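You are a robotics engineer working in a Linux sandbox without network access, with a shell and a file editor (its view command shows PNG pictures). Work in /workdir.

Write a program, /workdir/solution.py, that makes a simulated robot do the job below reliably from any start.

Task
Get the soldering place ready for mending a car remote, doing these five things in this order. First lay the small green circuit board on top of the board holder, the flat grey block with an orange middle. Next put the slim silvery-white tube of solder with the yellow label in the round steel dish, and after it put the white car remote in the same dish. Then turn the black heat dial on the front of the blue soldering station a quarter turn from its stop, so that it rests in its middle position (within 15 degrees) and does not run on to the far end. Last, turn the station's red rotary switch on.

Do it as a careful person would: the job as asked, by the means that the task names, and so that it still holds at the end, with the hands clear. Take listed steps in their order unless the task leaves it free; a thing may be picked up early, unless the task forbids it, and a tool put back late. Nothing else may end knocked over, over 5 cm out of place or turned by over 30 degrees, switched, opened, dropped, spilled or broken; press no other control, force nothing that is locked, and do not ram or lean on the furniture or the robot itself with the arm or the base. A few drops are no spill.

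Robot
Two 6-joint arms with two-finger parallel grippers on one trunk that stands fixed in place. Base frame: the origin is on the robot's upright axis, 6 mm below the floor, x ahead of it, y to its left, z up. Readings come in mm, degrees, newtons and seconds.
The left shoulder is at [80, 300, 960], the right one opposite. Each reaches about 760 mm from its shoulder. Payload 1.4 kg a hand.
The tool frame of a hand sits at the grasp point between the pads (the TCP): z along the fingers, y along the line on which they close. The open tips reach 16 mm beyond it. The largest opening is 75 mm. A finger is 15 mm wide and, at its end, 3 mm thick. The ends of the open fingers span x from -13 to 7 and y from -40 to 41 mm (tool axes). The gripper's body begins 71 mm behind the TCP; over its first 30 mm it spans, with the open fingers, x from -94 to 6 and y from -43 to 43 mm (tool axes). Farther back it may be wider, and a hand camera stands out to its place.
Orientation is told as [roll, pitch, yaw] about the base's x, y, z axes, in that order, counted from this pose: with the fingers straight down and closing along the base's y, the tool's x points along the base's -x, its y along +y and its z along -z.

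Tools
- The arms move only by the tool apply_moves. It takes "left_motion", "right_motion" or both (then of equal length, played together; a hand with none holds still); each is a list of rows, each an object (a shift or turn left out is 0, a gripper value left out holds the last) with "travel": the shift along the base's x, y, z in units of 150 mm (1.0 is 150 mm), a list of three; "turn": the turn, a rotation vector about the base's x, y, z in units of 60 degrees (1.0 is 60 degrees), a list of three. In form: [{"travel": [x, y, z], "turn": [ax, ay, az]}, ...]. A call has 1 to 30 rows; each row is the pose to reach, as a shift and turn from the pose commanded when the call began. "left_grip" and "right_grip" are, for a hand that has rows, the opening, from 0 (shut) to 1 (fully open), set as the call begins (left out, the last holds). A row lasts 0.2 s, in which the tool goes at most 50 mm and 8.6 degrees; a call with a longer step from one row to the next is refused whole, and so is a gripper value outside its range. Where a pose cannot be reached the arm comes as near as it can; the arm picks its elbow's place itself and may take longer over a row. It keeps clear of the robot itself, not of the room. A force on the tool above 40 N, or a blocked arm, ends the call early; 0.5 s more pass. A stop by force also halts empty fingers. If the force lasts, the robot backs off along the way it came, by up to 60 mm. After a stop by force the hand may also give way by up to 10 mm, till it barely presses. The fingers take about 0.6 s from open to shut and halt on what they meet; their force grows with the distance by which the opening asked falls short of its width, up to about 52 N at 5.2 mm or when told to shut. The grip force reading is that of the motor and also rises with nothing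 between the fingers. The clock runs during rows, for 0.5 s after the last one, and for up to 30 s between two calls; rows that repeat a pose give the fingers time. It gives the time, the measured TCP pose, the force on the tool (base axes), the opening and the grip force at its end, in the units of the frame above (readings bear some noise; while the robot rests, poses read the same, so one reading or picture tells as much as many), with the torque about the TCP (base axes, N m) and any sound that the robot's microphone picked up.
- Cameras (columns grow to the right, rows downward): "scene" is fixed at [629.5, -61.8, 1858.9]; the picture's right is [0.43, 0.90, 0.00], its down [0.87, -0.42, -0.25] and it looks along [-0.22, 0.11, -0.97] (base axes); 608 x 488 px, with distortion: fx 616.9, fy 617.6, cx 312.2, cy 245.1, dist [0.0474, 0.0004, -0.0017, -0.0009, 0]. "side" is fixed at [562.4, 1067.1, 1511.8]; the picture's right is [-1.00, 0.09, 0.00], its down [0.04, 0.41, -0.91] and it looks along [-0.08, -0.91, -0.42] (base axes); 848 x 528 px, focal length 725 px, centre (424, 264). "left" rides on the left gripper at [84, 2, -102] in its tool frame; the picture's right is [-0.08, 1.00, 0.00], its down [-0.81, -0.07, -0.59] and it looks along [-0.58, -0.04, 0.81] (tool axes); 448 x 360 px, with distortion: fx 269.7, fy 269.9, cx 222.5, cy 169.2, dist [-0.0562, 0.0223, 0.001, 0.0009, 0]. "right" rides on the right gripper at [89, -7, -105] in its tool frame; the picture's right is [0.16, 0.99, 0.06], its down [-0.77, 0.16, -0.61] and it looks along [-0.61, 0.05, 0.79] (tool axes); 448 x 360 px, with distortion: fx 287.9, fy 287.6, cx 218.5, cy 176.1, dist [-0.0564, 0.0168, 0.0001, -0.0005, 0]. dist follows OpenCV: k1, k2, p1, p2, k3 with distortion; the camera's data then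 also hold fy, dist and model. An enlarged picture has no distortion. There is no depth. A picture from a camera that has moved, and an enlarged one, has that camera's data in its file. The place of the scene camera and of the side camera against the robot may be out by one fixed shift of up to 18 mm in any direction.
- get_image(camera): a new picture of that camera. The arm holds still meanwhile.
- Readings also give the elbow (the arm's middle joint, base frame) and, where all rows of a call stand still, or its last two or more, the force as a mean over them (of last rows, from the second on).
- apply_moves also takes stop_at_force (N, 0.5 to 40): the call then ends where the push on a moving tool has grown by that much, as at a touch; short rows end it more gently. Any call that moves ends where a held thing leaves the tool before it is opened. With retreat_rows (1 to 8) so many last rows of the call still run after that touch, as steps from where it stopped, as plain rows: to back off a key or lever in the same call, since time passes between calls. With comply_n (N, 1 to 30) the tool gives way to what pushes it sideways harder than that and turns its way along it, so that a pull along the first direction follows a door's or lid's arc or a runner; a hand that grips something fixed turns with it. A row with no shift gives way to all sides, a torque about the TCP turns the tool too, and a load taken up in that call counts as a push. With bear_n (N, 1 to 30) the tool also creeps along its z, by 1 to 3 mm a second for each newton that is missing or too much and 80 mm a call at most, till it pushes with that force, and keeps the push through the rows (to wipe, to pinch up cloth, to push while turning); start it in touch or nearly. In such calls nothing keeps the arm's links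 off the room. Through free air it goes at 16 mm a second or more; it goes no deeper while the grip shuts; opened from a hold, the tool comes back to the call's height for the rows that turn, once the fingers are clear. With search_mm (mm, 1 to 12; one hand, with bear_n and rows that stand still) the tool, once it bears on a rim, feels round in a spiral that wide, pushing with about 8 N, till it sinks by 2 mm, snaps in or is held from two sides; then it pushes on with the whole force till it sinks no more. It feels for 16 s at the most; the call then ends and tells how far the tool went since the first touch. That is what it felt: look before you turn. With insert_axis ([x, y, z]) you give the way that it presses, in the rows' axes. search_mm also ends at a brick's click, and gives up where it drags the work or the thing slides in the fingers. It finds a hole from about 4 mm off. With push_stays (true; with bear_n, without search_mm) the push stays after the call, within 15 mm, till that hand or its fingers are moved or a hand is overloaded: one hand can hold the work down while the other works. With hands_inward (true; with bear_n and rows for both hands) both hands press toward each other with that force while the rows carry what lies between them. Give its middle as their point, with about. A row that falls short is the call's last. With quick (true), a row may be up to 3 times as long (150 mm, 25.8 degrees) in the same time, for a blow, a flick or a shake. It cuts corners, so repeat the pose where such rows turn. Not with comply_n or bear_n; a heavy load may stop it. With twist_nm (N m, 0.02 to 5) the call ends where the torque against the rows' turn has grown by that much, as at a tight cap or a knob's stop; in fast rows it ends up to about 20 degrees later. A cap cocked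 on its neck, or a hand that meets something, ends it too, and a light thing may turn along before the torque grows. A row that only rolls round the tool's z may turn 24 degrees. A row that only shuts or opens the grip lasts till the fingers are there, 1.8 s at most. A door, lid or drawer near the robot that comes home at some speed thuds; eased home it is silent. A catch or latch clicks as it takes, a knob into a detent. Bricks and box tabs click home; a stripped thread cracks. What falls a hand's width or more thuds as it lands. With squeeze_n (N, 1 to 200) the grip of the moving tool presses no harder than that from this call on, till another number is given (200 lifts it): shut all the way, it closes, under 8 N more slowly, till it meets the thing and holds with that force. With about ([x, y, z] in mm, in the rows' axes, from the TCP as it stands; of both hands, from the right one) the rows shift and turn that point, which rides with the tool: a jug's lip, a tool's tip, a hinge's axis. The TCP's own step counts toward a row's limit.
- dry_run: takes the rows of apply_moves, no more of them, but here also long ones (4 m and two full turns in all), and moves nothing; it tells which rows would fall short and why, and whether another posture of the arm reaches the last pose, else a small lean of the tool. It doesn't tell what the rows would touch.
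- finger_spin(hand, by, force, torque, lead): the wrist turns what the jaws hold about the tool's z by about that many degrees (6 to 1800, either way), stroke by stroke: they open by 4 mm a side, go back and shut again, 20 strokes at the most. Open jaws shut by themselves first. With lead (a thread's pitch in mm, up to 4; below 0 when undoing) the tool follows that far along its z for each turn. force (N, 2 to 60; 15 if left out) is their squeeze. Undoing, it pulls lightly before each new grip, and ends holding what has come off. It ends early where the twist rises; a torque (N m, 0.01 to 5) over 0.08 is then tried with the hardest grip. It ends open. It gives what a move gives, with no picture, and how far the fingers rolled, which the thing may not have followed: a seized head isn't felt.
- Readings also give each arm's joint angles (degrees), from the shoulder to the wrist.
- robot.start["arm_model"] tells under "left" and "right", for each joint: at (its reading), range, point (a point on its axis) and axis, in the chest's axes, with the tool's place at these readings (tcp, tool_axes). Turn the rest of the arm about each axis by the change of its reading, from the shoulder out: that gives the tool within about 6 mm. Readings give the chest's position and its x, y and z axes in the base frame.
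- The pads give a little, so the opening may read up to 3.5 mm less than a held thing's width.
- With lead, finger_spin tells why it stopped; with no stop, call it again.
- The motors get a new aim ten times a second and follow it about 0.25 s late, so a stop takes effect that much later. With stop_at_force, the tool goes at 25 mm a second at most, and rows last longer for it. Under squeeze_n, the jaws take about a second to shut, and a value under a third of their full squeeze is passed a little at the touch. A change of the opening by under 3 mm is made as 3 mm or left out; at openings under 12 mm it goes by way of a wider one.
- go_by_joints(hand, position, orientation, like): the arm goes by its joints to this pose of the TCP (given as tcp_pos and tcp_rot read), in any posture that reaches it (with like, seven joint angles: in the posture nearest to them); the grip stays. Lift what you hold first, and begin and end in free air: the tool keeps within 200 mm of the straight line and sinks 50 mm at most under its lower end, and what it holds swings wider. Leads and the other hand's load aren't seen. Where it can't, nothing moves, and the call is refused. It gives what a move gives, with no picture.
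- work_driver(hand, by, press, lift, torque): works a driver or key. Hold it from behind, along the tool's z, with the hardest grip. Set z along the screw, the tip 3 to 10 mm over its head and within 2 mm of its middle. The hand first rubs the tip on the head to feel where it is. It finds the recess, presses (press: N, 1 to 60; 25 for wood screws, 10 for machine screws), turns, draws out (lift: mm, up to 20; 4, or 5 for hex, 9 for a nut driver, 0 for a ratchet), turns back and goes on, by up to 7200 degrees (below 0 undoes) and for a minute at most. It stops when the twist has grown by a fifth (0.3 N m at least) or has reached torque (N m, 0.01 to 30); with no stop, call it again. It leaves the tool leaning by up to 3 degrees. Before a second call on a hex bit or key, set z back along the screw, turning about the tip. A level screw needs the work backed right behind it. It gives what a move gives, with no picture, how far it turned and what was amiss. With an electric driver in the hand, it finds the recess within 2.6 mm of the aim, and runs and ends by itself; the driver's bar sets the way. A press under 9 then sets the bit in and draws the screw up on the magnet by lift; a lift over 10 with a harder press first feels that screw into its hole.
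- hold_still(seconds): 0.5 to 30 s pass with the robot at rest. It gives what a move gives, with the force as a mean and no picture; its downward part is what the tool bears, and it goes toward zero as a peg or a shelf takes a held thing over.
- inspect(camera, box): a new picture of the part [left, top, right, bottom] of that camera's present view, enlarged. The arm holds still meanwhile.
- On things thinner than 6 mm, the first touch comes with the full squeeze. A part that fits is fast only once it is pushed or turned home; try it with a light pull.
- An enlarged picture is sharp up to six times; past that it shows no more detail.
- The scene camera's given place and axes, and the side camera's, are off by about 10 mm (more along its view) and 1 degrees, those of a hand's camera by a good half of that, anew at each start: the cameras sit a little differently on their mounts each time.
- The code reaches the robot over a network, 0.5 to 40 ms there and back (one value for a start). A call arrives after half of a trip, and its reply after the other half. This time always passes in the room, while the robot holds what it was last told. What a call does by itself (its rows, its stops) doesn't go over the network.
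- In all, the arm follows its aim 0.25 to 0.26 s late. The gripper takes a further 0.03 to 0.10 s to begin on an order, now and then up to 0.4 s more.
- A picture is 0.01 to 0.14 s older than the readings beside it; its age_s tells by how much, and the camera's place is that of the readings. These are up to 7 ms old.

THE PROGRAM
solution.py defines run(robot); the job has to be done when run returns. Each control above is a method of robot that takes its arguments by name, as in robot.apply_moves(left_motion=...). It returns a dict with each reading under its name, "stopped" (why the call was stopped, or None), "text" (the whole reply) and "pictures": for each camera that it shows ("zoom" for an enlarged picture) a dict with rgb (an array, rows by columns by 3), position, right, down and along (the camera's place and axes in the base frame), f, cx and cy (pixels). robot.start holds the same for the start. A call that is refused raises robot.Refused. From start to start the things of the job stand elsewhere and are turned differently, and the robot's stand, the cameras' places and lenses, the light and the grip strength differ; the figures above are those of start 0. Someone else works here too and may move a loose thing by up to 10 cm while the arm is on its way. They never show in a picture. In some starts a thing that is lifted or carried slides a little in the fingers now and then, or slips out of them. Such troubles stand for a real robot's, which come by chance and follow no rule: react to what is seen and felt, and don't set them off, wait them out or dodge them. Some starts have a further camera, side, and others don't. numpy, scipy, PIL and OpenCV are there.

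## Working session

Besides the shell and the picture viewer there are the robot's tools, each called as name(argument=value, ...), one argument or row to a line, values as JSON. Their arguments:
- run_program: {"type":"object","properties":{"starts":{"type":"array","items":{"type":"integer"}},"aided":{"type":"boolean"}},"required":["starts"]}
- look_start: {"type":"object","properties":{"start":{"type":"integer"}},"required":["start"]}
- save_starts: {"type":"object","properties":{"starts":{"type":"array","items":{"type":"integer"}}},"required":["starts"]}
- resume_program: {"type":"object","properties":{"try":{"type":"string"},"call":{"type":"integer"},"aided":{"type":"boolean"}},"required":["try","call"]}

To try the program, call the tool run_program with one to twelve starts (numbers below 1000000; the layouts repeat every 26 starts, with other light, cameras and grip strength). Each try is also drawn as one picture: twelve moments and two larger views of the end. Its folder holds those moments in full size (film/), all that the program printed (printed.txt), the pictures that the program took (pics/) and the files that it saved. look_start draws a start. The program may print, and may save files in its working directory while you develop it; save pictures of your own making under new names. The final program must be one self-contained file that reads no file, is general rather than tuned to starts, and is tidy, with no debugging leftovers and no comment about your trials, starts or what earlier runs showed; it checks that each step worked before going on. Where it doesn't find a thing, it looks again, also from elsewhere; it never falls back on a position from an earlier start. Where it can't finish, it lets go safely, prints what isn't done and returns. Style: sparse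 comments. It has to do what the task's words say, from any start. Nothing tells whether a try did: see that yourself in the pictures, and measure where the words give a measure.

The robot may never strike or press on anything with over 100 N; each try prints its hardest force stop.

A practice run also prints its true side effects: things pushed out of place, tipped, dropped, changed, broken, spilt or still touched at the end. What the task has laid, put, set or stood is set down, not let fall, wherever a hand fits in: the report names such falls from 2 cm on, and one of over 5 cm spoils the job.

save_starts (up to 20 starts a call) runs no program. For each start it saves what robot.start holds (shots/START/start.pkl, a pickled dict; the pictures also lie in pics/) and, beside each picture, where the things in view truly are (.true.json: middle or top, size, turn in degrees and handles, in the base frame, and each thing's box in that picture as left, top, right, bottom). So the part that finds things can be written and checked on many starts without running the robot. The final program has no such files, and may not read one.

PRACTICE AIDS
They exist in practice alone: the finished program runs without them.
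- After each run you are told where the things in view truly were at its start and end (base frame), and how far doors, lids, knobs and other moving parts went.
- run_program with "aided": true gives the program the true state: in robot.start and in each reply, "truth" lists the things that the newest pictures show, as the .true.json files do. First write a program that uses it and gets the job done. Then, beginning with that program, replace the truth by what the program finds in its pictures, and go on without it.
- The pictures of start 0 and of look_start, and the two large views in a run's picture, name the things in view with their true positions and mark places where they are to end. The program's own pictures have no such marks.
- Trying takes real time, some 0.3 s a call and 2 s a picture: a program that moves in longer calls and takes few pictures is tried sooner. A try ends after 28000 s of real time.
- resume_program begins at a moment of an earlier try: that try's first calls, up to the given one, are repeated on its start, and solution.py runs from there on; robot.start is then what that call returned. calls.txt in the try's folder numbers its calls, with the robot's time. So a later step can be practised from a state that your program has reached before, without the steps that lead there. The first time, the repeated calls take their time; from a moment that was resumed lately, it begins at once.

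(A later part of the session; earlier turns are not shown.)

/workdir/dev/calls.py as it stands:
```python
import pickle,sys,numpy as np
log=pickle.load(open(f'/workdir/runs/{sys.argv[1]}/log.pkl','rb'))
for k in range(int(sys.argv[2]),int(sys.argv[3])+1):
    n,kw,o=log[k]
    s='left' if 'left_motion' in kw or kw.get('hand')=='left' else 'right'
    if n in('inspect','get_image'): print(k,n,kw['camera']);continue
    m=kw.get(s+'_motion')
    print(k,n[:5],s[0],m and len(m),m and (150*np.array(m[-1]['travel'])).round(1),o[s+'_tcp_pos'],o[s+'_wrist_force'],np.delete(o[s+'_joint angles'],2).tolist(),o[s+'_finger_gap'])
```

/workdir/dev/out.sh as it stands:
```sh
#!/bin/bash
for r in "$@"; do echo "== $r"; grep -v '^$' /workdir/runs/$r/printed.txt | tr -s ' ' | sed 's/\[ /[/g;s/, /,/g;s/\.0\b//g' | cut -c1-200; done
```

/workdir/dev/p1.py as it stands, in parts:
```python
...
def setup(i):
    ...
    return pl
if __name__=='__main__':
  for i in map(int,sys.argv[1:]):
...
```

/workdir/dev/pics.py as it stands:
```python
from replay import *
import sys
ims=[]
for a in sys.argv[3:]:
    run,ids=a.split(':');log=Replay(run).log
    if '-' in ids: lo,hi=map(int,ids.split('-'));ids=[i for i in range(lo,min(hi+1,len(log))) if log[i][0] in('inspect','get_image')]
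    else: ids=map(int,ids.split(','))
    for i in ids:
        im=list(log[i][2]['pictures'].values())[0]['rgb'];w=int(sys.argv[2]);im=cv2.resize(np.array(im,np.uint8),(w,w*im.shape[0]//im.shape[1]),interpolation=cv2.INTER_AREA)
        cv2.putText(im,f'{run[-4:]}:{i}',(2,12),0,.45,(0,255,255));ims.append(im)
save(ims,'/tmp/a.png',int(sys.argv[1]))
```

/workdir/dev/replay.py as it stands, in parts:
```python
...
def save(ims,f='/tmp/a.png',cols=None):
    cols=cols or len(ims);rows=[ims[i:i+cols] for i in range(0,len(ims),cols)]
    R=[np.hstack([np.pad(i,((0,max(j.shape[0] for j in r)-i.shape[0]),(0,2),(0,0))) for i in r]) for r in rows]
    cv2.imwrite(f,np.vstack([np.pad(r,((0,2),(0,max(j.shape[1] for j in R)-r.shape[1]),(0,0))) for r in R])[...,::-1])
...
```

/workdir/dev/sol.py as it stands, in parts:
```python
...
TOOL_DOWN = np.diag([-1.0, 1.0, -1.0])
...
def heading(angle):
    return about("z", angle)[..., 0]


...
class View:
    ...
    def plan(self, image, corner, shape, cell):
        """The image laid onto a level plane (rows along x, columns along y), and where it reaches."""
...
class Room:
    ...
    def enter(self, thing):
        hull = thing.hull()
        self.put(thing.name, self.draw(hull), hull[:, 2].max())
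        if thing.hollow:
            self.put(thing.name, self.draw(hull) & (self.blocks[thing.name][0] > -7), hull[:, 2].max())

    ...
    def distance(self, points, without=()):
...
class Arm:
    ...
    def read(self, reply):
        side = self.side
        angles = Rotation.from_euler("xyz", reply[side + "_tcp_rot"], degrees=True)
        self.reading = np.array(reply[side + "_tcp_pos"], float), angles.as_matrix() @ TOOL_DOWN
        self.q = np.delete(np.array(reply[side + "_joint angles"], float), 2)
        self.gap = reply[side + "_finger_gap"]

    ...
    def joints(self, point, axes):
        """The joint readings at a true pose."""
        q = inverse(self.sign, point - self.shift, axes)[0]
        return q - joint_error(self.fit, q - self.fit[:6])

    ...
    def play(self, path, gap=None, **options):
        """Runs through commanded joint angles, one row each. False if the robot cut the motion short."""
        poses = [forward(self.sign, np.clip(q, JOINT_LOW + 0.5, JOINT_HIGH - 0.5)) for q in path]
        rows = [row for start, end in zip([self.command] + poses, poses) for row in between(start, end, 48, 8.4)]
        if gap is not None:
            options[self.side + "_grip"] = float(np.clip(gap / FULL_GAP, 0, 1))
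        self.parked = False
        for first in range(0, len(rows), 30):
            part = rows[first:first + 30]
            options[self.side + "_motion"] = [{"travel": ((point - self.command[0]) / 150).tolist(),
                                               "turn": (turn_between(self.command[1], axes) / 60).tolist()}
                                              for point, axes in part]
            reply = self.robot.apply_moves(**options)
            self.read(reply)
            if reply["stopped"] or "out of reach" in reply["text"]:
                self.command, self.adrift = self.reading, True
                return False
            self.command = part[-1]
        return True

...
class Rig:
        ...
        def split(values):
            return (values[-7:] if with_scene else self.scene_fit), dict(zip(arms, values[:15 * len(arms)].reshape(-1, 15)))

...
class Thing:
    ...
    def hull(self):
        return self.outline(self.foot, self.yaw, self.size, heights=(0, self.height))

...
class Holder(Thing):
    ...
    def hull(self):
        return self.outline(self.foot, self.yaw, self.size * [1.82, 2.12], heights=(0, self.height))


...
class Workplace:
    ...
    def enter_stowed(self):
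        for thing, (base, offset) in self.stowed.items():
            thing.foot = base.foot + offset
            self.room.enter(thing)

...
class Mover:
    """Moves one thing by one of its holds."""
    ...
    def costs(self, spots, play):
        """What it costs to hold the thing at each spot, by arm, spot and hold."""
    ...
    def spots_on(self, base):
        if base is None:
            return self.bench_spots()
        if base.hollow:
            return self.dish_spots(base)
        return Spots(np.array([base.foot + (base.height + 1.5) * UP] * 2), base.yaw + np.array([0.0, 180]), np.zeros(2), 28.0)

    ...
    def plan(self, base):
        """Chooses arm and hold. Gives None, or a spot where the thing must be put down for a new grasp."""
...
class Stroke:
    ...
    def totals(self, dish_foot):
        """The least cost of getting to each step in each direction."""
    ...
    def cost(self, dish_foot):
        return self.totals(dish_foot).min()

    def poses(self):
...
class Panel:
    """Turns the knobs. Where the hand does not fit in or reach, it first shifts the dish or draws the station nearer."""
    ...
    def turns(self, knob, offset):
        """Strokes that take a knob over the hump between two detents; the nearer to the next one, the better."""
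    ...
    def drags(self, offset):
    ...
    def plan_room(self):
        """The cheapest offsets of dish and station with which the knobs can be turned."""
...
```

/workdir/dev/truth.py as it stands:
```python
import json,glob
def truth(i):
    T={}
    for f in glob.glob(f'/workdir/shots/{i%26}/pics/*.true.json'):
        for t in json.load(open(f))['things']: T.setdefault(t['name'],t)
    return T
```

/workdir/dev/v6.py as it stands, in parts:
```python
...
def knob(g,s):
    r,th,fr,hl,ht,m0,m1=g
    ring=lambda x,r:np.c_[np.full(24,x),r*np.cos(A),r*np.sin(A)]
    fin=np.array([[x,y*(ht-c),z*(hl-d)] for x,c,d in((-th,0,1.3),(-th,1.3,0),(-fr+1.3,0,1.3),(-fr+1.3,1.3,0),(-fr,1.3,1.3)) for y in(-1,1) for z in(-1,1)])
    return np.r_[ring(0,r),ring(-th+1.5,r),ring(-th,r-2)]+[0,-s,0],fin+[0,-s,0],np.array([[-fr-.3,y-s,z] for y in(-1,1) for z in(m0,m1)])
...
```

```bash
cd /workdir && nproc && cat > dev/mc.py <<'E'
from p1 import *
from multiprocessing import Pool
def one(i):
    out=[]
    pl=setup(i)
    for nm,tn,bn in(('board','board','holder'),('holder','board','holder'),('tube','tube','dish'),('dish','tube','dish'),('remote','remote','dish'),('dish','remote','dish')):
        mv,thing,base=(getattr(pl,n) for n in(nm,tn,bn))
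        if len(sys.argv)>1 and nm not in sys.argv[1:]: continue
        if tn=='remote' and pl.tube not in pl.stowed:
            m=Mover(pl,pl.tube);sp=m.spots_on(pl.dish);k=m.costs(sp,6).min((0,2)).argmin();pl.tube.foot,pl.tube.yaw=sp.feet[k],sp.yaws[k];pl.stowed[pl.tube]=pl.dish,pl.tube.foot-pl.dish.foot;pl.enter_stowed()
        f0=mv.foot
        for a in range(i*7%60,360,60):
            mv.foot=f0+88*heading(a)
            if mv.foot[0]<370 or pl.room.distance(np.r_[mv.hull(),[mv.foot]],['bench',mv.name]+[t.name for t in pl.stowed]).min()<8: continue
            pl.room.enter(mv);pl.enter_stowed();b=io.StringIO()
            with contextlib.redirect_stdout(b):
                try: Mover(pl,thing).plan(base);w=b.getvalue().split();c=min(float(w[1]),float(w[3])) if w[0]=='relay' else float(w[w.index('cost')+1])
                except Trouble: c=np.inf
            out.append((nm+'/'+tn,i,mv.foot[:2].round(),round(mv.yaw),c))
        mv.foot=f0;pl.room.enter(mv);pl.enter_stowed()
    return out
if __name__=='__main__':
    R=sum(Pool(2).map(one,range(26)),[])
    for nm in sorted({r[0] for r in R}):
        c=np.array([r[-1] for r in R if r[0]==nm]);print(nm,len(c),'>100:',(c>100).sum(),'>200:',(c>200).sum(),'>420:',(c>420).sum())
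        print('   ',*[f'{r[1]}:{r[2]}{r[3]}={r[4]}' for r in R if r[0]==nm and r[-1]>200])
E
cd dev; time python3 mc.py
```

```text
2
board/board 82 >100: 1 >200: 1 >420: 0
    16:[ 632. -100.]72=401.0
dish/remote 103 >100: 1 >200: 1 >420: 1
    21:[745. 241.]-73=inf
dish/tube 97 >100: 1 >200: 1 >420: 0
    21:[745. 241.]-73=283.0
holder/board 116 >100: 3 >200: 3 >420: 3
    10:[ 720. -193.]-83=inf 16:[ 672. -293.]134=inf 18:[ 670. -247.]55=inf
remote/remote 90 >100: 1 >200: 1 >420: 0
    7:[563. -28.]111=289.0
tube/tube 109 >100: 5 >200: 4 >420: 3
    10:[739. 125.]-16=inf 10:[709.  42.]-16=inf 15:[694. -51.]-47=inf 25:[481. 166.]-173=299.0
real	0m36.326s
user	1m6.842s
sys	0m2.474s
```

```bash
cd /workdir && cat > dev/k5.py <<'E'
from p1 import *
from multiprocessing import Pool
def one(i):
    pl=setup(i);t0=time.time();out=[]
    for t in(pl.tube,pl.remote,pl.board): del pl.room.blocks[t.name]
    P=Panel(pl);b=io.StringIO();d0=pl.dish.foot
    with contextlib.redirect_stdout(b):
      try:
        sh,pu=P.plan_room();out.append(' '.join(b.getvalue().split()[1:2])+f' {sh[:2].round()}{pu[:2].round()}');pl.dish.foot=pl.dish.foot+sh
        for g in [P.turns(k,pu) for k in pl.station.knobs]+([P.drags(pu)] if pu.any() else []):
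            s=min(g,key=lambda s:s.cost(pl.dish.foot));T=s.totals(pl.dish.foot);ps=s.poses()
            out.append(f'{s.arm.side[0]}{s.knob.name[-1]}{s.kind[2]} c{round(T.min())} j{round(min(s.arm.joints(*p)[2] for p in ps))}')
      except Trouble as e: out.append(str(e))
    return ' '.join(f"{i} S{pl.station.origin[:2].round()}{round(pl.station.yaw)} D{d0[:2].round()} {' | '.join(out)}".replace('.','').split())
if __name__=='__main__':
    print('\n'.join(Pool(2).map(one,list(map(int,sys.argv[1:])) or range(26),1)))
E
cd dev; time python3 k5.py
```

```text
0 S[752 95]0 D[526 208] 1820 [0 0][0 0] | ll1 c85 j35 | lh1 c97 j29
1 S[710 176]4 D[543 255] 1000 [ 0 38][0 0] | ll0 c41 j40 | lh0 c8 j47
2 S[766 10]-6 D[504 131] 3590 [0 0][-30 -5] | ll1 c97 j39 | rh0 c21 j36 | rl-1 c161 j38
3 S[720 170]5 D[588 249] 650 [33 19][0 0] | ll0 c8 j47 | lh0 c7 j40
4 S[742 25]-1 D[603 69] 3620 [-113 65][0 0] | ll1 c101 j33 | rh1 c83 j34
5 S[708 48]-6 D[424 161] 200 [0 0][0 0] | ll0 c8 j40 | rh0 c12 j36
6 S[736 19]-3 D[452 51] 1300 [0 0][0 0] | ll1 c86 j38 | rh0 c44 j28
7 S[808 43]-6 D[577 147] 6020 [33 19][-98 -17] | ll0 c61 j29 | rh0 c8 j43 | ll-1 c317 j25
8 S[744 64]-5 D[540 185] 2220 [0 0][0 0] | ll1 c115 j40 | lh1 c107 j27
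9 S[792 28]-2 D[642 84] 4970 [ 0 130][-77 21] | ll0 c12 j41 | rh0 c11 j36 | ll1 c154 j37
10 S[810 246]4 D[658 284] 4700 [ 0 130][-58 16] | ll0 c9 j42 | lh0 c15 j36 | ll1 c150 j62
11 S[708 137]4 D[538 137] 1920 [-130 0][0 0] | ll0 c6 j44 | lh0 c9 j39
12 S[742 -9]-3 D[558 -30] 3060 [-130 0][0 0] | ll1 c119 j22 | rh0 c10 j38
13 S[728 178]4 D[563 259] 860 [19 33][0 0] | ll0 c24 j39 | lh0 c12 j39
14 S[730 49]1 D[554 62] 3470 [-100 0][0 0] | ll0 c96 j28 | rh1 c86 j38
15 S[816 53]-5 D[543 167] 5220 [ 0 80][-97 26] | ll0 c10 j43 | lh0 c16 j39 | ll1 c174 j28
16 S[790 119]6 D[522 200] 3920 [-19 33][-79 -14] | ll0 c10 j41 | lh0 c21 j37 | ll1 c169 j53
17 S[742 125]-6 D[621 201] 1460 [19 33][-20 -3] | ll0 c11 j44 | lh0 c11 j41 | ll0 c5 j40
18 S[778 221]5 D[621 259] 3490 [-87 50][0 0] | ll1 c90 j39 | lh1 c94 j33
19 S[812 83]3 D[568 152] 5140 [-50 87][-97 26] | ll0 c13 j39 | lh0 c15 j39 | ll1 c156 j38
20 S[716 107]5 D[456 198] 880 [-17 10][0 0] | ll0 c9 j39 | lh0 c36 j37
21 S[782 113]5 D[667 201] 4600 [ 0 80][-68 18] | ll0 c8 j42 | lh0 c17 j35 | ll1 c148 j59
22 S[706 176]7 D[573 282] 180 [0 0][0 0] | ll0 c11 j52 | lh0 c7 j48
23 S[744 171]5 D[609 205] 2040 [40 69][0 0] | ll0 c15 j37 | lh0 c32 j31
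24 S[720 33]3 D[492 124] 1320 [0 0][0 0] | ll1 c92 j35 | rh0 c40 j28
25 S[702 96]-3 D[517 213] 640 [-19 33][0 0] | ll0 c7 j48 | lh0 c7 j42
real	1m47.984s
user	3m23.718s
sys	0m1.056s
```

```bash
cd /workdir/dev; python3 pics.py 4 320 021_start139:172,178,179,181,185,190,195,200,240,246,247,249,251,256,261,266
```

```text
(no output)
```

View /tmp/a.png

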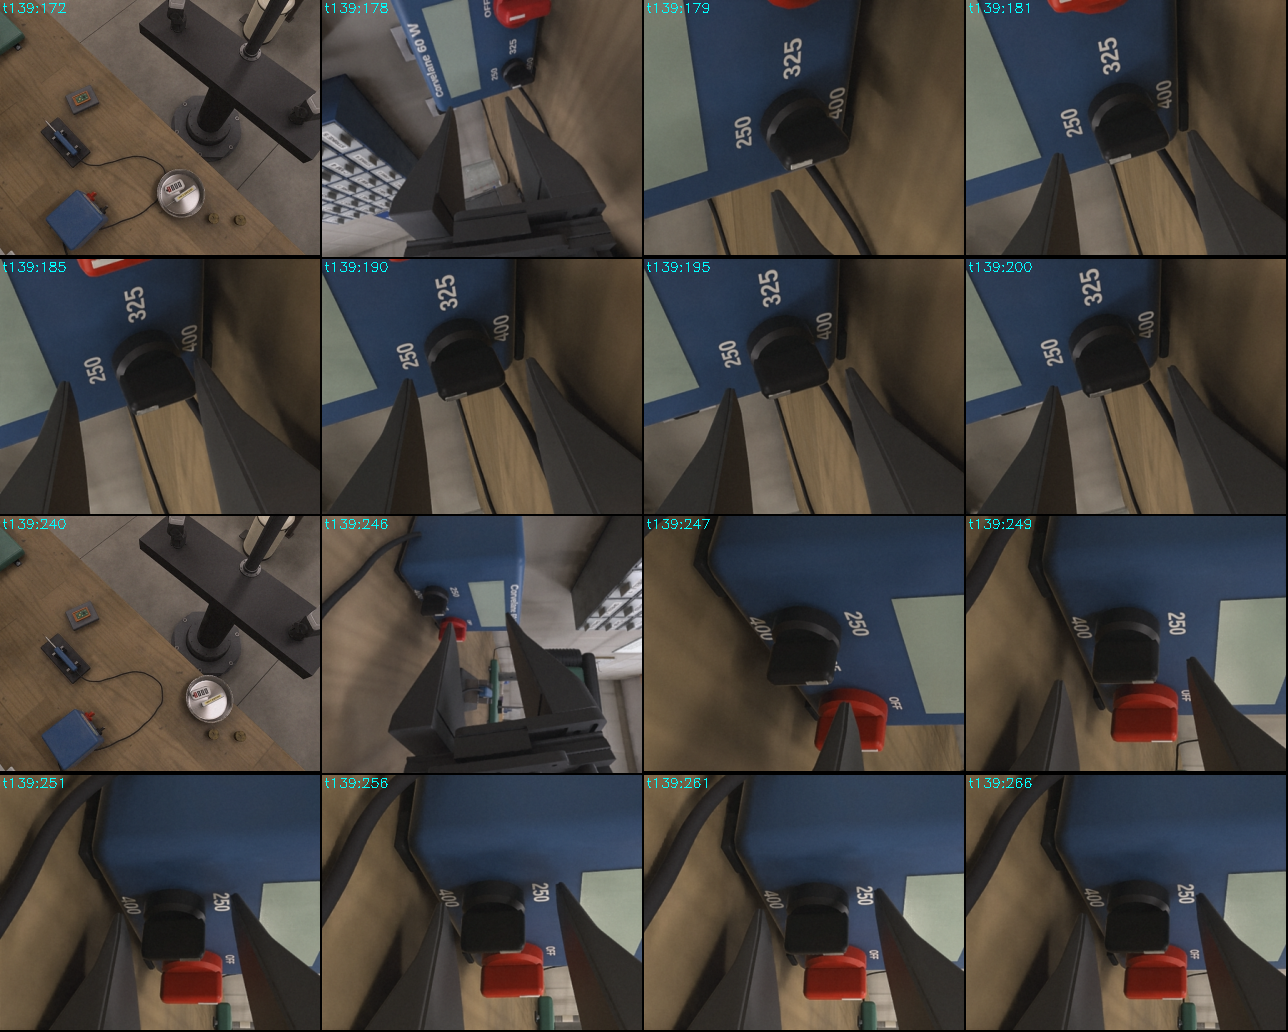

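```bash
cd /workdir/dev; cat > inw.py <<'E'
import pickle,sys,glob,numpy as np
from sol import *
np.set_printoptions(suppress=True,precision=1,linewidth=200)
R=[]
for r in sorted(sum((glob.glob(f'/workdir/runs/{a}*/') for a in sys.argv[1:]),[])):
    log=pickle.load(open(r+'log.pkl','rb'));last=None
    for k,(n,kw,o) in enumerate(log):
        if n!='apply_moves': continue
        s='left' if 'left_motion' in kw else 'right'
        if last and k+1<len(log) and log[k+1][0]=='inspect' and log[k+1][1]['camera']==s:
            ax=Rotation.from_euler('xyz',o[s+'_tcp_rot'],degrees=True).as_matrix()@TOOL_DOWN
            d=np.array(o[s+'_tcp_pos'])-last[s+'_tcp_pos']
            if 5<np.linalg.norm(d)<32 and d@ax[:,2]>4 and s+'_grip' not in kw and len(kw[s+'_motion'])>3:
                R.append((o[s+'_joint angles'][3],f"{r[-4:-1]}:{k} j3 {last[s+'_joint angles'][3]:.0f}>{o[s+'_joint angles'][3]:.0f} j6 {o[s+'_joint angles'][6]:.0f} {(d-19*ax[:,2]).round()} F{np.round(o[s+'_wrist_force'])}"))
        last=o
print('\n'.join(' '.join(t.replace('.','').split()) for _,t in sorted(R)))
E
python3 inw.py 020 021; cat lead.py
```

```text
139:184 j3 41>17 j6 97 [ -8 -15 14] F[-8 -2 4]
139:250 j3 45>23 j6 -90 [-2 -6 6] F[-10 4 3]
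111:170 j3 46>25 j6 -86 [-0 -3 7] F[-9 3 2]
134:212 j3 41>27 j6 16 [ 1 1 -0] F[-8 4 -1]
148:187 j3 42>27 j6 -4 [-1 0 -1] F[-3 0 1]
142:204 j3 26>28 j6 13 [-19 -0 -17] F[ 1 0 -0]
145:158 j3 46>28 j6 92 [-2 -0 2] F[-8 2 1]
145:197 j3 44>28 j6 8 [ 1 -1 1] F[-5 1 -1]
111:232 j3 43>29 j6 17 [-3 1 -4] F[-8 -3 -1]
142:209 j3 21>29 j6 13 [-20 -2 -11] F[ 2 1 -0]
142:194 j3 42>30 j6 12 [-1 1 -0] F[-9 -3 -0]
136:138 j3 45>32 j6 1 [0 1 0] F[-15 6 -2]
114:275 j3 44>32 j6 -0 [-1 -3 -3] F[-5 1 1]
139:331 j3 46>34 j6 16 [-1 0 -2] F[-9 -4 -1]
151:230 j3 45>34 j6 5 [-1 -2 3] F[-9 3 -1]
135:171 j3 45>36 j6 25 [-3 -1 -4] F[-16 -8 -2]
142:241 j3 49>36 j6 4 [1 1 3] F[-14 -6 -1]
104:211 j3 45>37 j6 6 [-1 0 0] F[-9 4 -2]
145:254 j3 48>38 j6 1 [-0 1 1] F[-8 3 -1]
111:204 j3 49>39 j6 7 [ 0 -0 2] F[-8 3 -1]
131:199 j3 48>40 j6 9 [-0 0 1] F[-10 4 -1]
139:300 j3 50>40 j6 -0 [-0 -2 3] F[-10 3 -1]
106:180 j3 49>40 j6 12 [-1 -0 -1] F[-9 4 -2]
106:210 j3 50>41 j6 11 [ 0 -0 1] F[-5 -1 -1]
133:263 j3 47>41 j6 3 [-4 -0 -3] F[-9 3 -1]
148:158 j3 51>41 j6 -2 [-1 0 -2] F[-8 2 -1]
131:171 j3 50>42 j6 14 [ 2 -2 5] F[-8 3 -1]
145:225 j3 50>43 j6 8 [-1 -0 1] F[-7 2 -1]
133:233 j3 50>43 j6 9 [-0 -1 -2] F[-11 3 -1]
144:154 j3 52>43 j6 -1 [-0 1 0] F[-9 2 -0]
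104:182 j3 51>44 j6 11 [-0 -0 -0] F[-8 2 -2]
135:143 j3 52>45 j6 6 [-1 1 -1] F[-8 4 -1]
151:164 j3 56>45 j6 -84 [-6 -1 11] F[-17 4 3]
151:200 j3 54>46 j6 9 [-2 1 1] F[-7 2 -0]
120:164 j3 58>47 j6 -84 [ 0 -1 0] F[-8 3 2]
106:148 j3 58>47 j6 -80 [-0 -1 2] F[-8 5 1]
120:221 j3 58>50 j6 116 [1 1 2] F[-4 2 1]
114:178 j3 62>52 j6 -88 [-0 -1 4] F[-10 2 2]
134:242 j3 60>53 j6 114 [-1 0 2] F[-8 4 0]
142:171 j3 66>60 j6 115 [-0 2 0] F[-10 4 0]
142:267 j3 66>60 j6 -76 [-1 1 -1] F[-7 -4 1]
104:152 j3 70>61 j6 -85 [0 2 2] F[-9 3 2]
134:168 j3 71>66 j6 114 [-1 1 -0] F[-7 4 1]
139:375 j3 76>69 j6 98 [-0 -0 1] F[-6 3 1]
136:172 j3 76>69 j6 99 [0 0 2] F[-6 4 0]
144:182 j3 77>70 j6 96 [-0 1 -1] F[-12 6 2]
120:195 j3 78>71 j6 98 [ 0 -0 3] F[-6 0 1]
151:265 j3 80>75 j6 -83 [-1 -0 -1] F[-6 3 1]
104:237 j3 81>75 j6 -82 [ 0 -0 3] F[-9 6 2]
148:216 j3 81>76 j6 94 [-0 0 1] F[-7 2 1]
114:301 j3 84>77 j6 -86 [-1 -0 0] F[-9 2 2]
139:399 j3 86>80 j6 96 [ 1 -0 2] F[-6 2 1]
106:235 j3 85>80 j6 95 [ 1 -1 3] F[-2 -1 0]
111:258 j3 91>85 j6 99 [1 1 1] F[-5 2 1]
114:236 j3 94>88 j6 93 [ 0 -1 5] F[-1 -1 -0]
145:280 j3 95>90 j6 -91 [-1 1 0] F[-6 1 0]
import sys
from replay import *
def leads(run):
    log=Replay(run).log
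    cmd={}
    for k,(n,kw,o) in enumerate(log):
        for s,sg in SIDES.items():
            if s+'_tcp_pos' not in o: continue
            rd=np.array(o[s+'_tcp_pos']),Rotation.from_euler('xyz',o[s+'_tcp_rot'],degrees=True).as_matrix()@TOOL_DOWN
            if n=='start': cmd[s]=rd;continue
            if n=='go_by_joints' and kw['hand']==s: cmd[s]=np.array(kw['position']),Rotation.from_euler('xyz',kw['orientation'],degrees=True).as_matrix()@TOOL_DOWN
            elif s+'_motion' in kw:
                r=kw[s+'_motion'][-1]; cmd[s]=cmd[s][0]+150*np.array(r['travel']),turn(60*np.array(r['turn']))@cmd[s][1]
                if o['stopped']: cmd[s]=rd
            else: continue
            yield k,n,s,inverse(sg,*cmd[s])[0],inverse(sg,*rd)[0],np.delete(o[s+'_joint angles'],2),cmd[s][0]-rd[0],len(kw.get(s+'_motion',[]))
if __name__=='__main__':
    for k,n,s,qc,qr,q,d,m in leads(sys.argv[1]):
        if int(sys.argv[2])<=k<=int(sys.argv[3]): print(k,s[0],m,'cmd',qc[1:4].round(1),'lead',(qc-qr).round(1),'model',(qr-q)[1:4].round(1),d.round())
```

```bash
cd /workdir; for r in 134 142; do dev/out.sh 021_start$r | sed -n '/checkpoint 3/,/checkpoint 4/p' | grep -v haul | cut -c1-150; done; cd dev; python3 pics.py 4 320 021_start134:163-180 021_start142:166-184; python3 calls.py 021_start134 168 178
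```

```text
checkpoint 3 129
 displaced [0. -0.] [-1. -0.] [739. 46. 935.] 2 [(0,[740,25,934],-1),(0,[739,-33,934],-1)]
room 403 [-113. 65. 0.] [0. 0. 0.]
shift steel dish [-113. 65. 0.] cost 0
 strayed [0.02 1.23 -1.66 1.34 -0.28 -0.5 ]
 confirm steel dish 0.95 [-0.3 -0.4 0. ] 0
 shut 4.5 [1.5 -0.2 0.3]
 fit steel dish 0.94 [492.67 152.38 905.45] 0 [150. 150.] [3.7 2.6 0. ]
 displaced [-109. 67.] [-1. -1.] [739. 46. 935.] 2 [(0,[740,25,934],-1),(0,[739,-33,934],-1)]
room 226 [0. 0. 0.] [0. 0. 0.]
 stroke left heat dial ends 87 [(10,21),(5,18),(0,16),(0,18),(0,21),(0,24),(0,27)]
 sight heat dial [0.2 0.6 1.7] -0 [0.79 0.85]
 sight heat dial [-0.4 1.7 -0. ] 0 [0.79 -0.03]
 settle [1.2 -1.1 4.9]
 sight heat dial [-0.3 0.8 -0.7] 191 [0.82 -0.77]
 pinched 27.9 [0.1 0. 0.8]
 !! 172 heard: click
 worked 9.6 [-1.7 0.6 5.9] [1.3 -0.2 -1. ]
 !! 174 heard: click
 sight heat dial [0.5 -4.5 2.1] 179 [0.81 0.88]
 displaced [-109. 68.] [-1. -2.] [739. 44. 935.] 2 [(180,[740,23,934],0),(0,[740,-35,934],0)]
room 345 [-20. 0. 0.] [0. 0. 0.]
shift steel dish [-20. 0. 0.] cost 0
 confirm steel dish 0.82 [-0.8 0.8 0. ] 0
 shut 5.1 [1.7 -0.1 -2.3]
 fit steel dish 0.94 [476.64 154.42 905.45] 0 [150. 150.] [4.2 1.9 0. ]
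 displaced [-125. 70.] [-1. -2.] [739. 44. 935.] 2 [(180,[740,23,934],0),(0,[740,-35,934],0)]
room 212 [0. 0. 0.] [0. 0. 0.]
 stroke left heat dial 66 [(-20,31),(-20,31),(-20,30),(-20,28),(-20,25),(-20,24),(-20,22),(-20,21),(-20,19),(-20,18),(-20,18)]
 sight heat dial [0. 2. -0.6] 180 [0.79 0.87]
 sight heat dial [0. 1.9 -1.2] 179 [0.86 0.83]
 settle [0. 1.4 4. ]
 sight heat dial [0. 1.9 1.5] 179 [0.88 0.68]
 settle [0.1 -1.1 -7. ]
 pinched 7.5 [0.7 -1.1 -4.1]
 !! 218 heard: click
 worked 6.9 [-7.9 -6.6 -1.8] [0.2 1.5 -2.7]
 sight heat dial [0. -2. -1.3] 90 [0.8 0.88]
 displaced [-125. 70.] [-1. -2.] [739. 44. 935.] 2 [(91.1,[740,23,934],0),(0,[740,-35,934],0)]
checkpoint 4 230
checkpoint 3 135
 displaced [-0. 0.] [0. 1.] [734. 4. 931.] -2 [(0,[741,-9,926],-3),(0,[738,-67,926],-3)]
room 294 [-113. 65. 0.] [0. 0. 0.]
shift steel dish [-113. 65. 0.] cost 0
 confirm steel dish 0.96 [-1.3 0.2 0. ] 0
 shut 3.4 [4.1 -0.9 2. ]
 fit steel dish 0.96 [450.95 44.67 900.93] 0 [150. 150.] [11.4 -0.7 0. ]
 displaced [-101. 64.] [0. 1.] [734. 4. 931.] -2 [(0,[741,-9,926],-3),(0,[738,-67,926],-3)]
room 162 [0. 0. 0.] [0. 0. 0.]
 stroke left heat dial ends 102 [(10,21),(5,18),(0,18),(-5,19),(-5,22),(-5,25),(-5,28)]
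 sight heat dial [-0. -0.4 -0.3] -1 [0.8 0.88]
 sight heat dial [-0.3 1. -0.9] -1 [0.79 -0.33]
 sight heat dial [-0.2 0.8 -0.1] 181 [0.83 -0.48]
 pinched 27.4 [-0.5 -1.7 1.3]
 !! 176 heard: click
 worked 8.2 [-2.3 -1.8 8.7] [0.7 -0.5 -1. ]
 !! 178 heard: click
 sight heat dial [0.1 -4.1 2.1] 178 [0.83 0.89]
 displaced [-101. 63.] [0. 0.] [734. 3. 931.] -2 [(180,[741,-10,926],-2),(0,[738,-68,926],-2)]
room 216 [0. 0. 0.] [-30. -5. -0.]
 stroke right red switch 48 [(5,31),(5,31),(5,33),(5,34)]
 sight red switch [0. 2.2 -0.2] 0 [0.93 0.88]
 sight red switch [0. 0.5 -0.1] 0 [0.91 0.74]
 sight red switch [0. -0.2 -1.5] 1 [0.61 -0.39]
 settle [0.7 0.3 14.4]
 sight red switch [-0. -4.4 0.2] 89 [0.39 -0.12]
 sight red switch [0. -4.8 -1.2] 109 [0.11 -0. ]
 settle [0.4 -0.8 9.8]
 sight red switch [-0. -5. 0.9] 90 [0.32 -0.07]
 settle [-1.7 -0.5 -7.7]
 pinched 9.8 [-2. 1. -16.]
 worked 9.4 [1.6 -1.1 -11.5] [-0.3 -2.7 -0.4]
 sight red switch [0.1 -2.1 3.2] 2 [0.9 0.78]
 displaced [-101. 63.] [-25. -10.] [707. -9. 931.] 0 [(180,[714,-21,926],0),(0.3,[713,-79,926],0)]
room 82 [0. 0. 0.] [0. 0. 0.]
 stroke right heat dial 21 [(10,31),(10,30),(5,28),(5,25),(0,22),(0,21),(0,19),(0,18),(0,18),(0,18)]
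 match right False [0.58 0.46 2463. ] None
 sight heat dial [-0. -0.1 -0.5] 180 [0.74 0.98]
 sight heat dial [-0. 0.2 -0.2] 182 [0.81 0.94]
 settle [1.2 1.4 5.8]
 sight heat dial [-0. 0.2 -1.7] 182 [0.81 0.88]
 pinched 8.8 [0.3 1.3 0.2]
 worked 9.4 [-1.4 0.3 0.3] [0.7 -0.3 -0.8]
 !! 247 heard: click
 sight heat dial [-0.1 1.9 1.3] 90 [0.66 0.94]
 displaced [-101. 63.] [-25. -10.] [707. -9. 931.] 1 [(90.6,[713,-22,926],0),(0.3,[713,-80,926],0)]
checkpoint 4 257
168 apply l 5 [ 16.9   2.4 -21.7] [705.3, 22.4, 959.0] [-6.8, 3.9, 0.6] [28.7, 55.8, 65.8, -9.1, 126.4, 114.2] 39.3
169 inspect left
170 apply l 1 [-1.3  0.3  6.2] [705.3, 21.9, 959.9] [0.3, 0.8, -0.5] [28.7, 55.8, 65.7, -9.0, 126.4, 114.2] 39.3
171 apply l 7 [-0.  0.  0.] [705.3, 21.9, 959.6] [-0.1, -1.5, -0.1] [28.7, 55.8, 65.7, -9.1, 126.3, 114.1] 27.9
172 apply l 13 [ 2.1 -3.3 -7.7] [706.7, 22.2, 963.9] [-12.8, 7.0, 0.0] [26.0, 58.6, 46.4, 10.4, 113.1, 51.4] 9.6
173 apply l 1 [-0.7  3.  12.6] [706.1, 22.1, 965.0] [-4.2, 2.7, -0.6] [25.9, 58.6, 46.1, 10.7, 112.5, 49.9] 9.3
174 apply l 3 [0. 0. 0.] [706.5, 21.6, 965.8] [-5.2, 2.7, -0.5] [25.9, 58.6, 46.1, 10.7, 112.5, 50.9] 43.2
175 apply l 9 [-28.8  -0.8  54.9] [679.6, 22.2, 1002.0] [0.7, -0.4, -1.8] [27.1, 50.0, 53.1, 13.0, 113.4, 51.3] 43.2
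176 apply l 3 [-0.  0.  0.] [679.7, 22.7, 1003.6] [3.2, -0.6, -1.7] [27.1, 49.9, 53.1, 13.0, 113.6, 51.3] 75.0
177 inspect left
178 apply l 19 [-389.8  151.3   30.3] [290.3, 172.6, 1049.5] [2.8, -1.3, 2.2] [29.4, -8.2, 95.9, 72.9, 91.1, 1.6] 75.0
```

View /tmp/a.png

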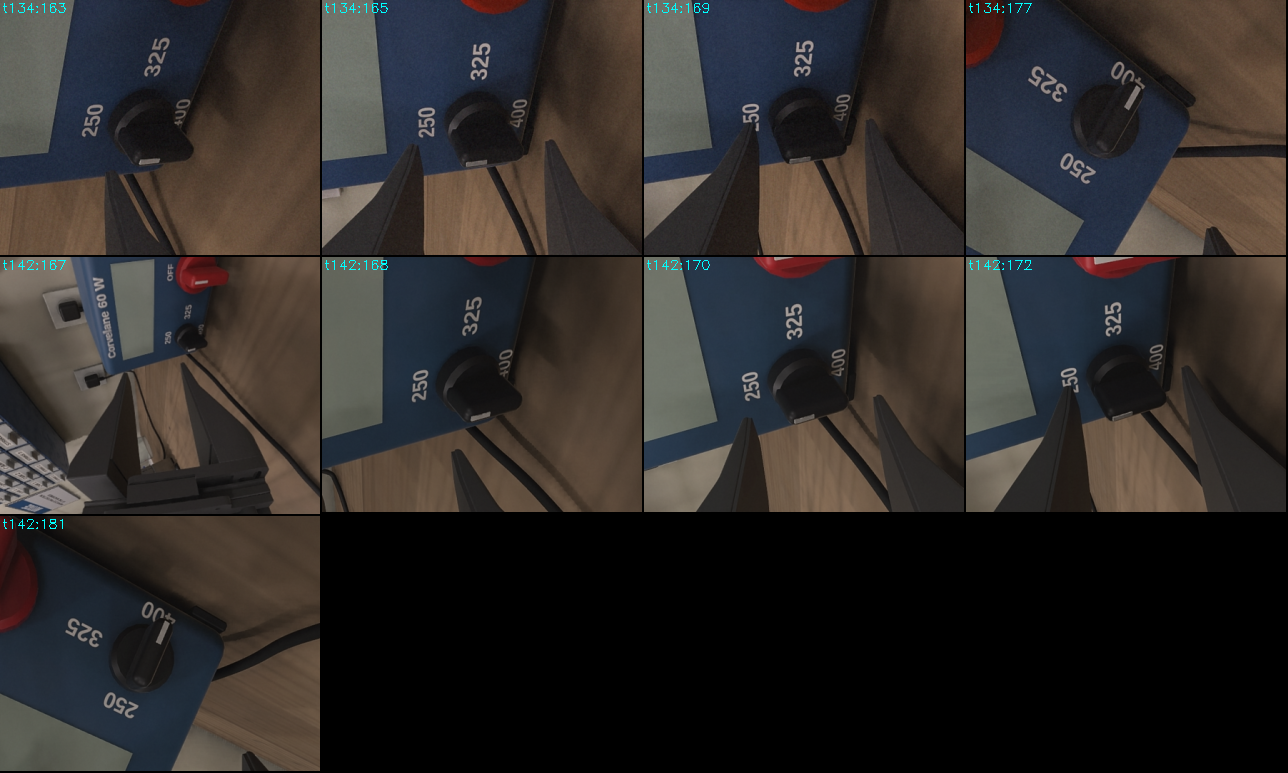

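```bash
cd /workdir/dev; python3 lead.py 021_start142 190 216;python3 calls.py 021_start142 192 216 | cut -c1-130;  python3 lead.py 021_start139 329 351
```

```text
192 r 9 cmd [58.3 42.4 21.7] lead [-0.2 -0.7  0.7 -0.8 -0.3 -0.4] model [ 0.  -0.   0.1] [ 1. -1.  5.]
194 r 5 cmd [68.3 27.1 28.3] lead [-0.2  1.8 -2.6  1.6 -0.2 -0.1] model [-0. -0.  0.] [ 1. -1. -7.]
196 r 2 cmd [68.4 30.1 26. ] lead [-0.1  1.4 -1.7  1.2  0.  -0.1] model [-0.1  0.3 -0.2] [ 0. -2. -8.]
197 r 2 cmd [65.9 29.  26.6] lead [ 0.1 -1.2  0.3 -0.8  0.2  0. ] model [ 0.1 -0.3  0.2] [ 2.  1. 15.]
198 r 1 cmd [67.1 28.7 27.4] lead [-0.1  0.5 -1.9  1.2 -0.1  0. ] model [-0.1  0.2 -0.2] [ 1. -0.  4.]
199 r 3 cmd [68.  28.  27.6] lead [-0.1  0.9 -1.3  1.1 -0.2  0.3] model [-0.2  0.3 -0.2] [-0. -1. -4.]
201 r 2 cmd [66.5 27.8 27.8] lead [ 0.  -0.7 -0.7  0.5 -0.2  0.3] model [-0. -0. -0.] [ 0.  1. 12.]
202 r 2 cmd [66.5 27.8 26.9] lead [ 0.  -0.8  1.8 -1.3  0.1  0.2] model [ 0.1 -0.2  0.1] [0. 0. 1.]
203 r 1 cmd [67.4 26.  28.2] lead [ 0.   0.2  0.1 -0.   0.1  0.1] model [-0.2  0.4 -0.3] [-0.  0. -3.]
204 r 5 cmd [68.  28.9 26.8] lead [-0.  -0.6  1.3 -0.9 -0.3 -0. ] model [-0.1  0.1 -0. ] [-0.  1. -0.]
206 r 2 cmd [67.5 26.6 28.4] lead [ 0.  -1.2  0.7 -0.5  0.1 -0. ] model [ 0.2 -0.5  0.3] [ 1.  0. 11.]
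207 r 2 cmd [67.4 25.4 28.4] lead [ 0.  -1.2  2.  -1.   0.1 -0. ] model [-0.2  0.6 -0.3] [-1. -1.  3.]
208 r 1 cmd [68.6 23.4 29.4] lead [ 0.  -1.1  2.8 -1.7 -0.1 -0. ] model [ 0.3 -0.6  0.4] [-0.  0. -2.]
209 r 5 cmd [66.6 28.9 26.8] lead [-0.1 -0.5 -0.3 -0.1 -0.1 -0. ] model [ 0.  -0.1  0. ] [ 2. -0.  9.]
211 r 2 cmd [66.5 28.7 26.8] lead [-0.1 -0.7  1.2 -0.6 -0.2  0. ] model [ 0.1 -0.1  0.1] [-0. -1.  1.]
212 r 2 cmd [67.8 29.2 27.9] lead [-0.2 -0.7  1.4 -0.5 -0.3 -0. ] model [ 0.3 -0.6  0.4] [-1. -2. -1.]
213 r 1 cmd [68.5 27.8 28.3] lead [-0.1 -0.6  1.  -0.   0.1  0.1] model [-0.1  0.2 -0.1] [-1. -2. -0.]
214 r 7 cmd [68.5 27.8 28.3] lead [-0.  -0.5  0.3  0.1  0.2 -0.1] model [-0.2  0.4 -0.3] [-0. -1.  3.]
215 r 3 cmd [66.9 26.7 25. ] lead [ 0.1 -1.  -3.  -1.5  0.6 -0.9] model [ 0.2 -0.6  0.3] [10.  3. 39.]
216 r 5 cmd [59.6 41.  18.7] lead [ 0.5 -2.2 -0.7 -0.4  0.8 -1.7] model [ 0.1 -0.1  0.1] [ 2.  4. 32.]
192 apply r 9 [  7.1   0.1 -37.4] [689.8, -66.5, 946.0] [4.1, 2.2, 0.6] [24.5, 59.0, 41.7, 22.4, 110.6, 13.1] 19.6
193 inspect right
194 apply r 5 [ 15.5   1.  -21.8] [705.5, -65.5, 936.0] [-8.7, -3.0, -0.2] [24.0, 66.5, 29.7, 26.6, 109.9, 12.5] 19.6
195 inspect right
196 apply r 2 [ -0.5  -0.5 -17.2] [705.6, -65.8, 919.8] [-4.1, -1.3, 0.8] [23.9, 67.1, 31.5, 25.0, 109.8, 12.6] 19.6
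197 apply r 2 [ 0.7  2.9 35.8] [705.0, -65.9, 933.3] [-1.4, -0.8, -2.8] [24.1, 67.0, 29.0, 27.2, 110.3, 12.4] 19.6
198 apply r 1 [ -1.6  -1.3 -14.6] [704.3, -65.6, 929.2] [-5.9, -2.7, -1.1] [24.1, 66.7, 30.4, 26.4, 110.3, 12.4] 19.6
199 apply r 3 [ 1.4 -1.  -5.5] [706.6, -66.1, 932.2] [1.0, 0.0, 1.1] [23.9, 67.3, 29.0, 26.7, 110.1, 12.5] 19.6
200 inspect right
201 apply r 2 [-0.7  3.2 17.4] [705.5, -64.8, 933.0] [-4.4, -1.9, -2.9] [24.0, 67.3, 28.6, 27.3, 110.1, 12.5] 19.6
202 apply r 2 [ 2.8 -0.5  3.6] [708.4, -64.4, 948.3] [1.4, 0.4, -0.5] [24.0, 67.3, 26.2, 28.1, 110.2, 12.7] 19.6
203 apply r 1 [-0.1 -0.2 -0.6] [708.6, -64.6, 951.1] [5.0, 3.0, 1.4] [24.0, 67.4, 25.5, 28.5, 110.2, 12.7] 19.6
204 apply r 5 [ -2.5   0.2 -24.2] [705.9, -64.7, 924.5] [0.9, 0.2, -0.3] [24.0, 68.6, 27.5, 27.7, 110.2, 12.7] 19.6
205 inspect right
206 apply r 2 [ 0.3 -0.5 17.7] [705.6, -65.0, 930.6] [-6.7, -3.3, -1.9] [24.2, 68.6, 26.4, 28.7, 110.8, 12.7] 19.6
207 apply r 2 [ 2.3  0.1 10.5] [709.3, -64.0, 949.6] [7.1, 2.0, 0.5] [24.2, 68.9, 22.8, 29.7, 111.1, 12.7] 19.6
208 apply r 1 [ 0.8  0.6 -2.7] [709.6, -64.4, 952.0] [-8.0, -2.9, 0.9] [24.1, 69.5, 21.2, 30.7, 111.1, 12.7] 19.6
209 apply r 5 [-1.9 -2.5 -9.2] [705.9, -66.2, 931.6] [2.0, 0.7, -0.4] [23.9, 67.1, 29.2, 26.9, 109.9, 12.7] 19.6
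210 inspect right
211 apply r 2 [0.4 0.2 2.4] [708.0, -65.0, 941.9] [5.8, 3.8, 1.0] [23.9, 67.1, 27.6, 27.3, 110.0, 12.7] 19.6
212 apply r 2 [ -4.6  -1.4 -22.9] [704.0, -65.9, 921.3] [9.7, 4.9, 0.8] [24.0, 68.2, 28.4, 27.9, 109.9, 12.7] 19.6
213 apply r 1 [0.8 1.8 1.4] [705.3, -64.3, 921.4] [10.1, 4.6, -0.3] [24.0, 69.2, 26.6, 28.5, 109.9, 12.7] 19.6
214 apply r 7 [ 0. -0.  0.] [704.4, -64.5, 918.3] [3.8, 2.1, -0.1] [24.0, 69.2, 27.0, 28.5, 109.7, 12.9] 9.8
215 apply r 3 [11.3  3.4 37.8] [705.2, -65.3, 920.3] [-3.1, -0.9, -3.6] [23.9, 67.6, 30.3, 26.2, 109.9, 13.6] 9.6
216 apply r 5 [-14.2  -0.9  -2.8] [699.6, -67.6, 924.3] [16.1, 5.5, -1.2] [23.9, 61.7, 41.8, 19.1, 109.8, 14.0] 9.5
330 r 2 cmd [56.1 44.9 18.2] lead [ 0.1 -0.6 -1.3  0.7  0.2  0.1] model [ 0.1 -0.1  0.1] [ 1.  2. 14.]
331 r 5 cmd [65.7 31.7 24.2] lead [-0.2  1.3 -2.2  1.7 -0.3 -0.3] model [ 0.1 -0.1  0.1] [ 0. -1. -5.]
333 r 2 cmd [63.9 31.6 24.2] lead [-0.1 -0.5 -0.8  0.3 -0.1 -0. ] model [ 0.2 -0.3  0.1] [ 1. -1. 11.]
334 r 2 cmd [65.1 33.1 23. ] lead [-0.2  0.6 -1.7  1.  -0.3 -0. ] model [-0.1  0.1 -0.1] [ 2. -1.  3.]
335 r 1 cmd [64.6 34.7 22. ] lead [-0.2 -0.1 -0.9  0.6 -0.1 -0. ] model [-0.1  0.2 -0.2] [ 1. -1.  6.]
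336 r 4 cmd [65.7 31.7 24.2] lead [-0.   1.1 -0.4  0.5  0.1 -0. ] model [-0.  0. -0.] [ -0.  -1. -11.]
338 r 2 cmd [65.9 32.7 24.7] lead [-0.2  0.7 -1.2  1.1  0.2 -0.1] model [ 0.1 -0.1  0. ] [ 1. -3. -2.]
339 r 2 cmd [64.3 31.8 24.8] lead [-0.1 -0.7  1.4 -1.   0.2 -0.1] model [ 0.1 -0.2  0.2] [ 1. -2.  1.]
340 r 1 cmd [65.  30.4 25.8] lead [-0.   0.   0.2 -0.2  0.   0. ] model [ 0.1 -0.3  0.1] [ 0. -0. -1.]
341 r 3 cmd [62.9 35.7 21.6] lead [-0.2 -1.4  0.2 -0.6  0.   0. ] model [-0.   0.2 -0.1] [ 2. -2. 16.]
343 r 2 cmd [62.5 34.6 22.6] lead [-0.2 -1.3 -0.6  0.3  0.2  0.1] model [-0.   0.  -0.1] [ 2. -2. 18.]
344 r 2 cmd [62.5 34.5 21.9] lead [-0.2 -1.1  0.3 -0.1  0.2  0. ] model [-0.   0.1 -0.1] [ 1. -2. 11.]
345 r 1 cmd [63.6 34.2 22. ] lead [ 0.   0.6 -3.6  2.   0.2  0.3] model [-0.   0.1 -0.1] [ 3.  1. 14.]
346 r 3 cmd [64.3 34.9 22.4] lead [-0.1  1.3 -3.3  2.9  0.   0. ] model [ 0.1 -0.1  0. ] [ 0. -2.  1.]
348 r 2 cmd [62.2 34.3 22.9] lead [-0.   0.8 -4.3  2.4  0.5  0.1] model [-0.  -0.  -0.1] [ 4. -0. 15.]
349 r 2 cmd [62.7 39.4 18.7] lead [-0.1  1.4 -2.4  1.5  0.1  0. ] model [-0.1  0.1  0. ] [ 2. -1. -3.]
350 r 1 cmd [61.4 41.8 17.1] lead [-0.1 -0.  -1.5  1.  -0.1 -0. ] model [ 0.1 -0.1  0. ] [ 1. -0.  8.]
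351 r 7 cmd [61.4 41.8 17.1] lead [-0.1  0.3 -2.3  1.8  0.4  0.1] model [-0.1  0.1 -0. ] [ 2. -2.  9.]
```

```bash
cd /workdir/dev; cat > zt.py <<'E'
import pickle,sys,glob,numpy as np
np.set_printoptions(suppress=True,precision=1,linewidth=200)
R=[]
for r in sorted(glob.glob('/workdir/runs/02[01]*/')):
    log=pickle.load(open(r+'log.pkl','rb'));last=None
    for k,(n,kw,o) in enumerate(log):
        if n not in('apply_moves','go_by_joints'): continue
        s='left' if 'left_motion' in kw else 'right'
        if n=='apply_moves' and last and np.abs([m['travel'] for m in kw[s+'_motion']]).max()<1e-3 and kw.get(s+'_grip')==1:
            d=np.array(o[s+'_tcp_pos'])-last[s+'_tcp_pos']
            R.append((o[s+'_joint angles'][3],f"{o[s+'_joint angles'][3]:.0f}:{d[2]:.0f}({last[s+'_wrist_force'][0]:.0f}>{o[s+'_wrist_force'][0]:.0f})"))
        last=o
print(*[t for _,t in sorted(R)])
E
python3 zt.py
```

```text
37:-0(4>3) 38:3(-1>1) 38:-1(4>-3) 39:-0(-5>-6) 42:-0(-4>-5) 43:-0(3>1) 45:0(-0>2) 46:1(-8>6) 46:0(-5>-6) 47:-1(7>0) 47:0(-2>-6) 47:0(1>-0) 48:1(0>-1) 48:-1(13>2) 49:-0(2>1) 49:0(-2>-2) 50:-3(8>7) 51:-0(6>-0) 51:0(2>3) 52:3(-0>5) 53:2(1>3) 54:-2(4>1) 55:-1(6>2) 55:-0(4>-1) 56:2(-0>-0) 56:0(1>1) 56:2(0>-1) 57:-1(6>-1) 58:-0(7>1) 58:2(0>-1) 59:-0(-4>-3) 59:-0(5>-1) 60:6(-0>6) 63:-1(5>6) 63:0(-5>3) 64:-0(6>1) 64:-1(7>-1) 64:1(1>2) 66:-1(5>1) 66:-0(4>1) 67:-1(7>0) 68:-3(6>4) 69:-0(6>-2) 69:-0(4>4) 70:-0(5>0) 71:-1(6>4) 74:0(-1>1) 74:-0(5>-1) 75:-0(5>1) 77:-0(5>1) 77:-0(6>1) 78:-0(5>1) 79:-0(6>0) 80:-0(5>-1) 80:-1(6>-1) 81:0(-4>-5) 81:-0(4>-0) 82:-0(5>0) 83:-0(5>3) 83:0(6>5) 85:-0(5>-1) 89:-0(4>-1) 90:-1(5>-1) 90:-1(4>4) 91:0(-1>-0) 93:-0(4>-0) 94:0(2>5) 95:-0(4>0) 95:-0(4>3) 98:-0(-1>0)
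```

```bash
cd /workdir; python3 -c "
from PIL import Image
for f in ['runs/021_start139/film/08_340s.png','start0/pics/000_side.png']: print(Image.open(f).size)
a=Image.open('runs/021_start139/film/08_340s.png');b=Image.open('shots/0/pics/000_side.png')
W=Image.new('RGB',(a.width+b.width,max(a.height,b.height)));W.paste(a,(0,0));W.paste(b,(a.width,0));W.save('/tmp/a.png')"
```

```text
(640, 400)
(848, 528)
```

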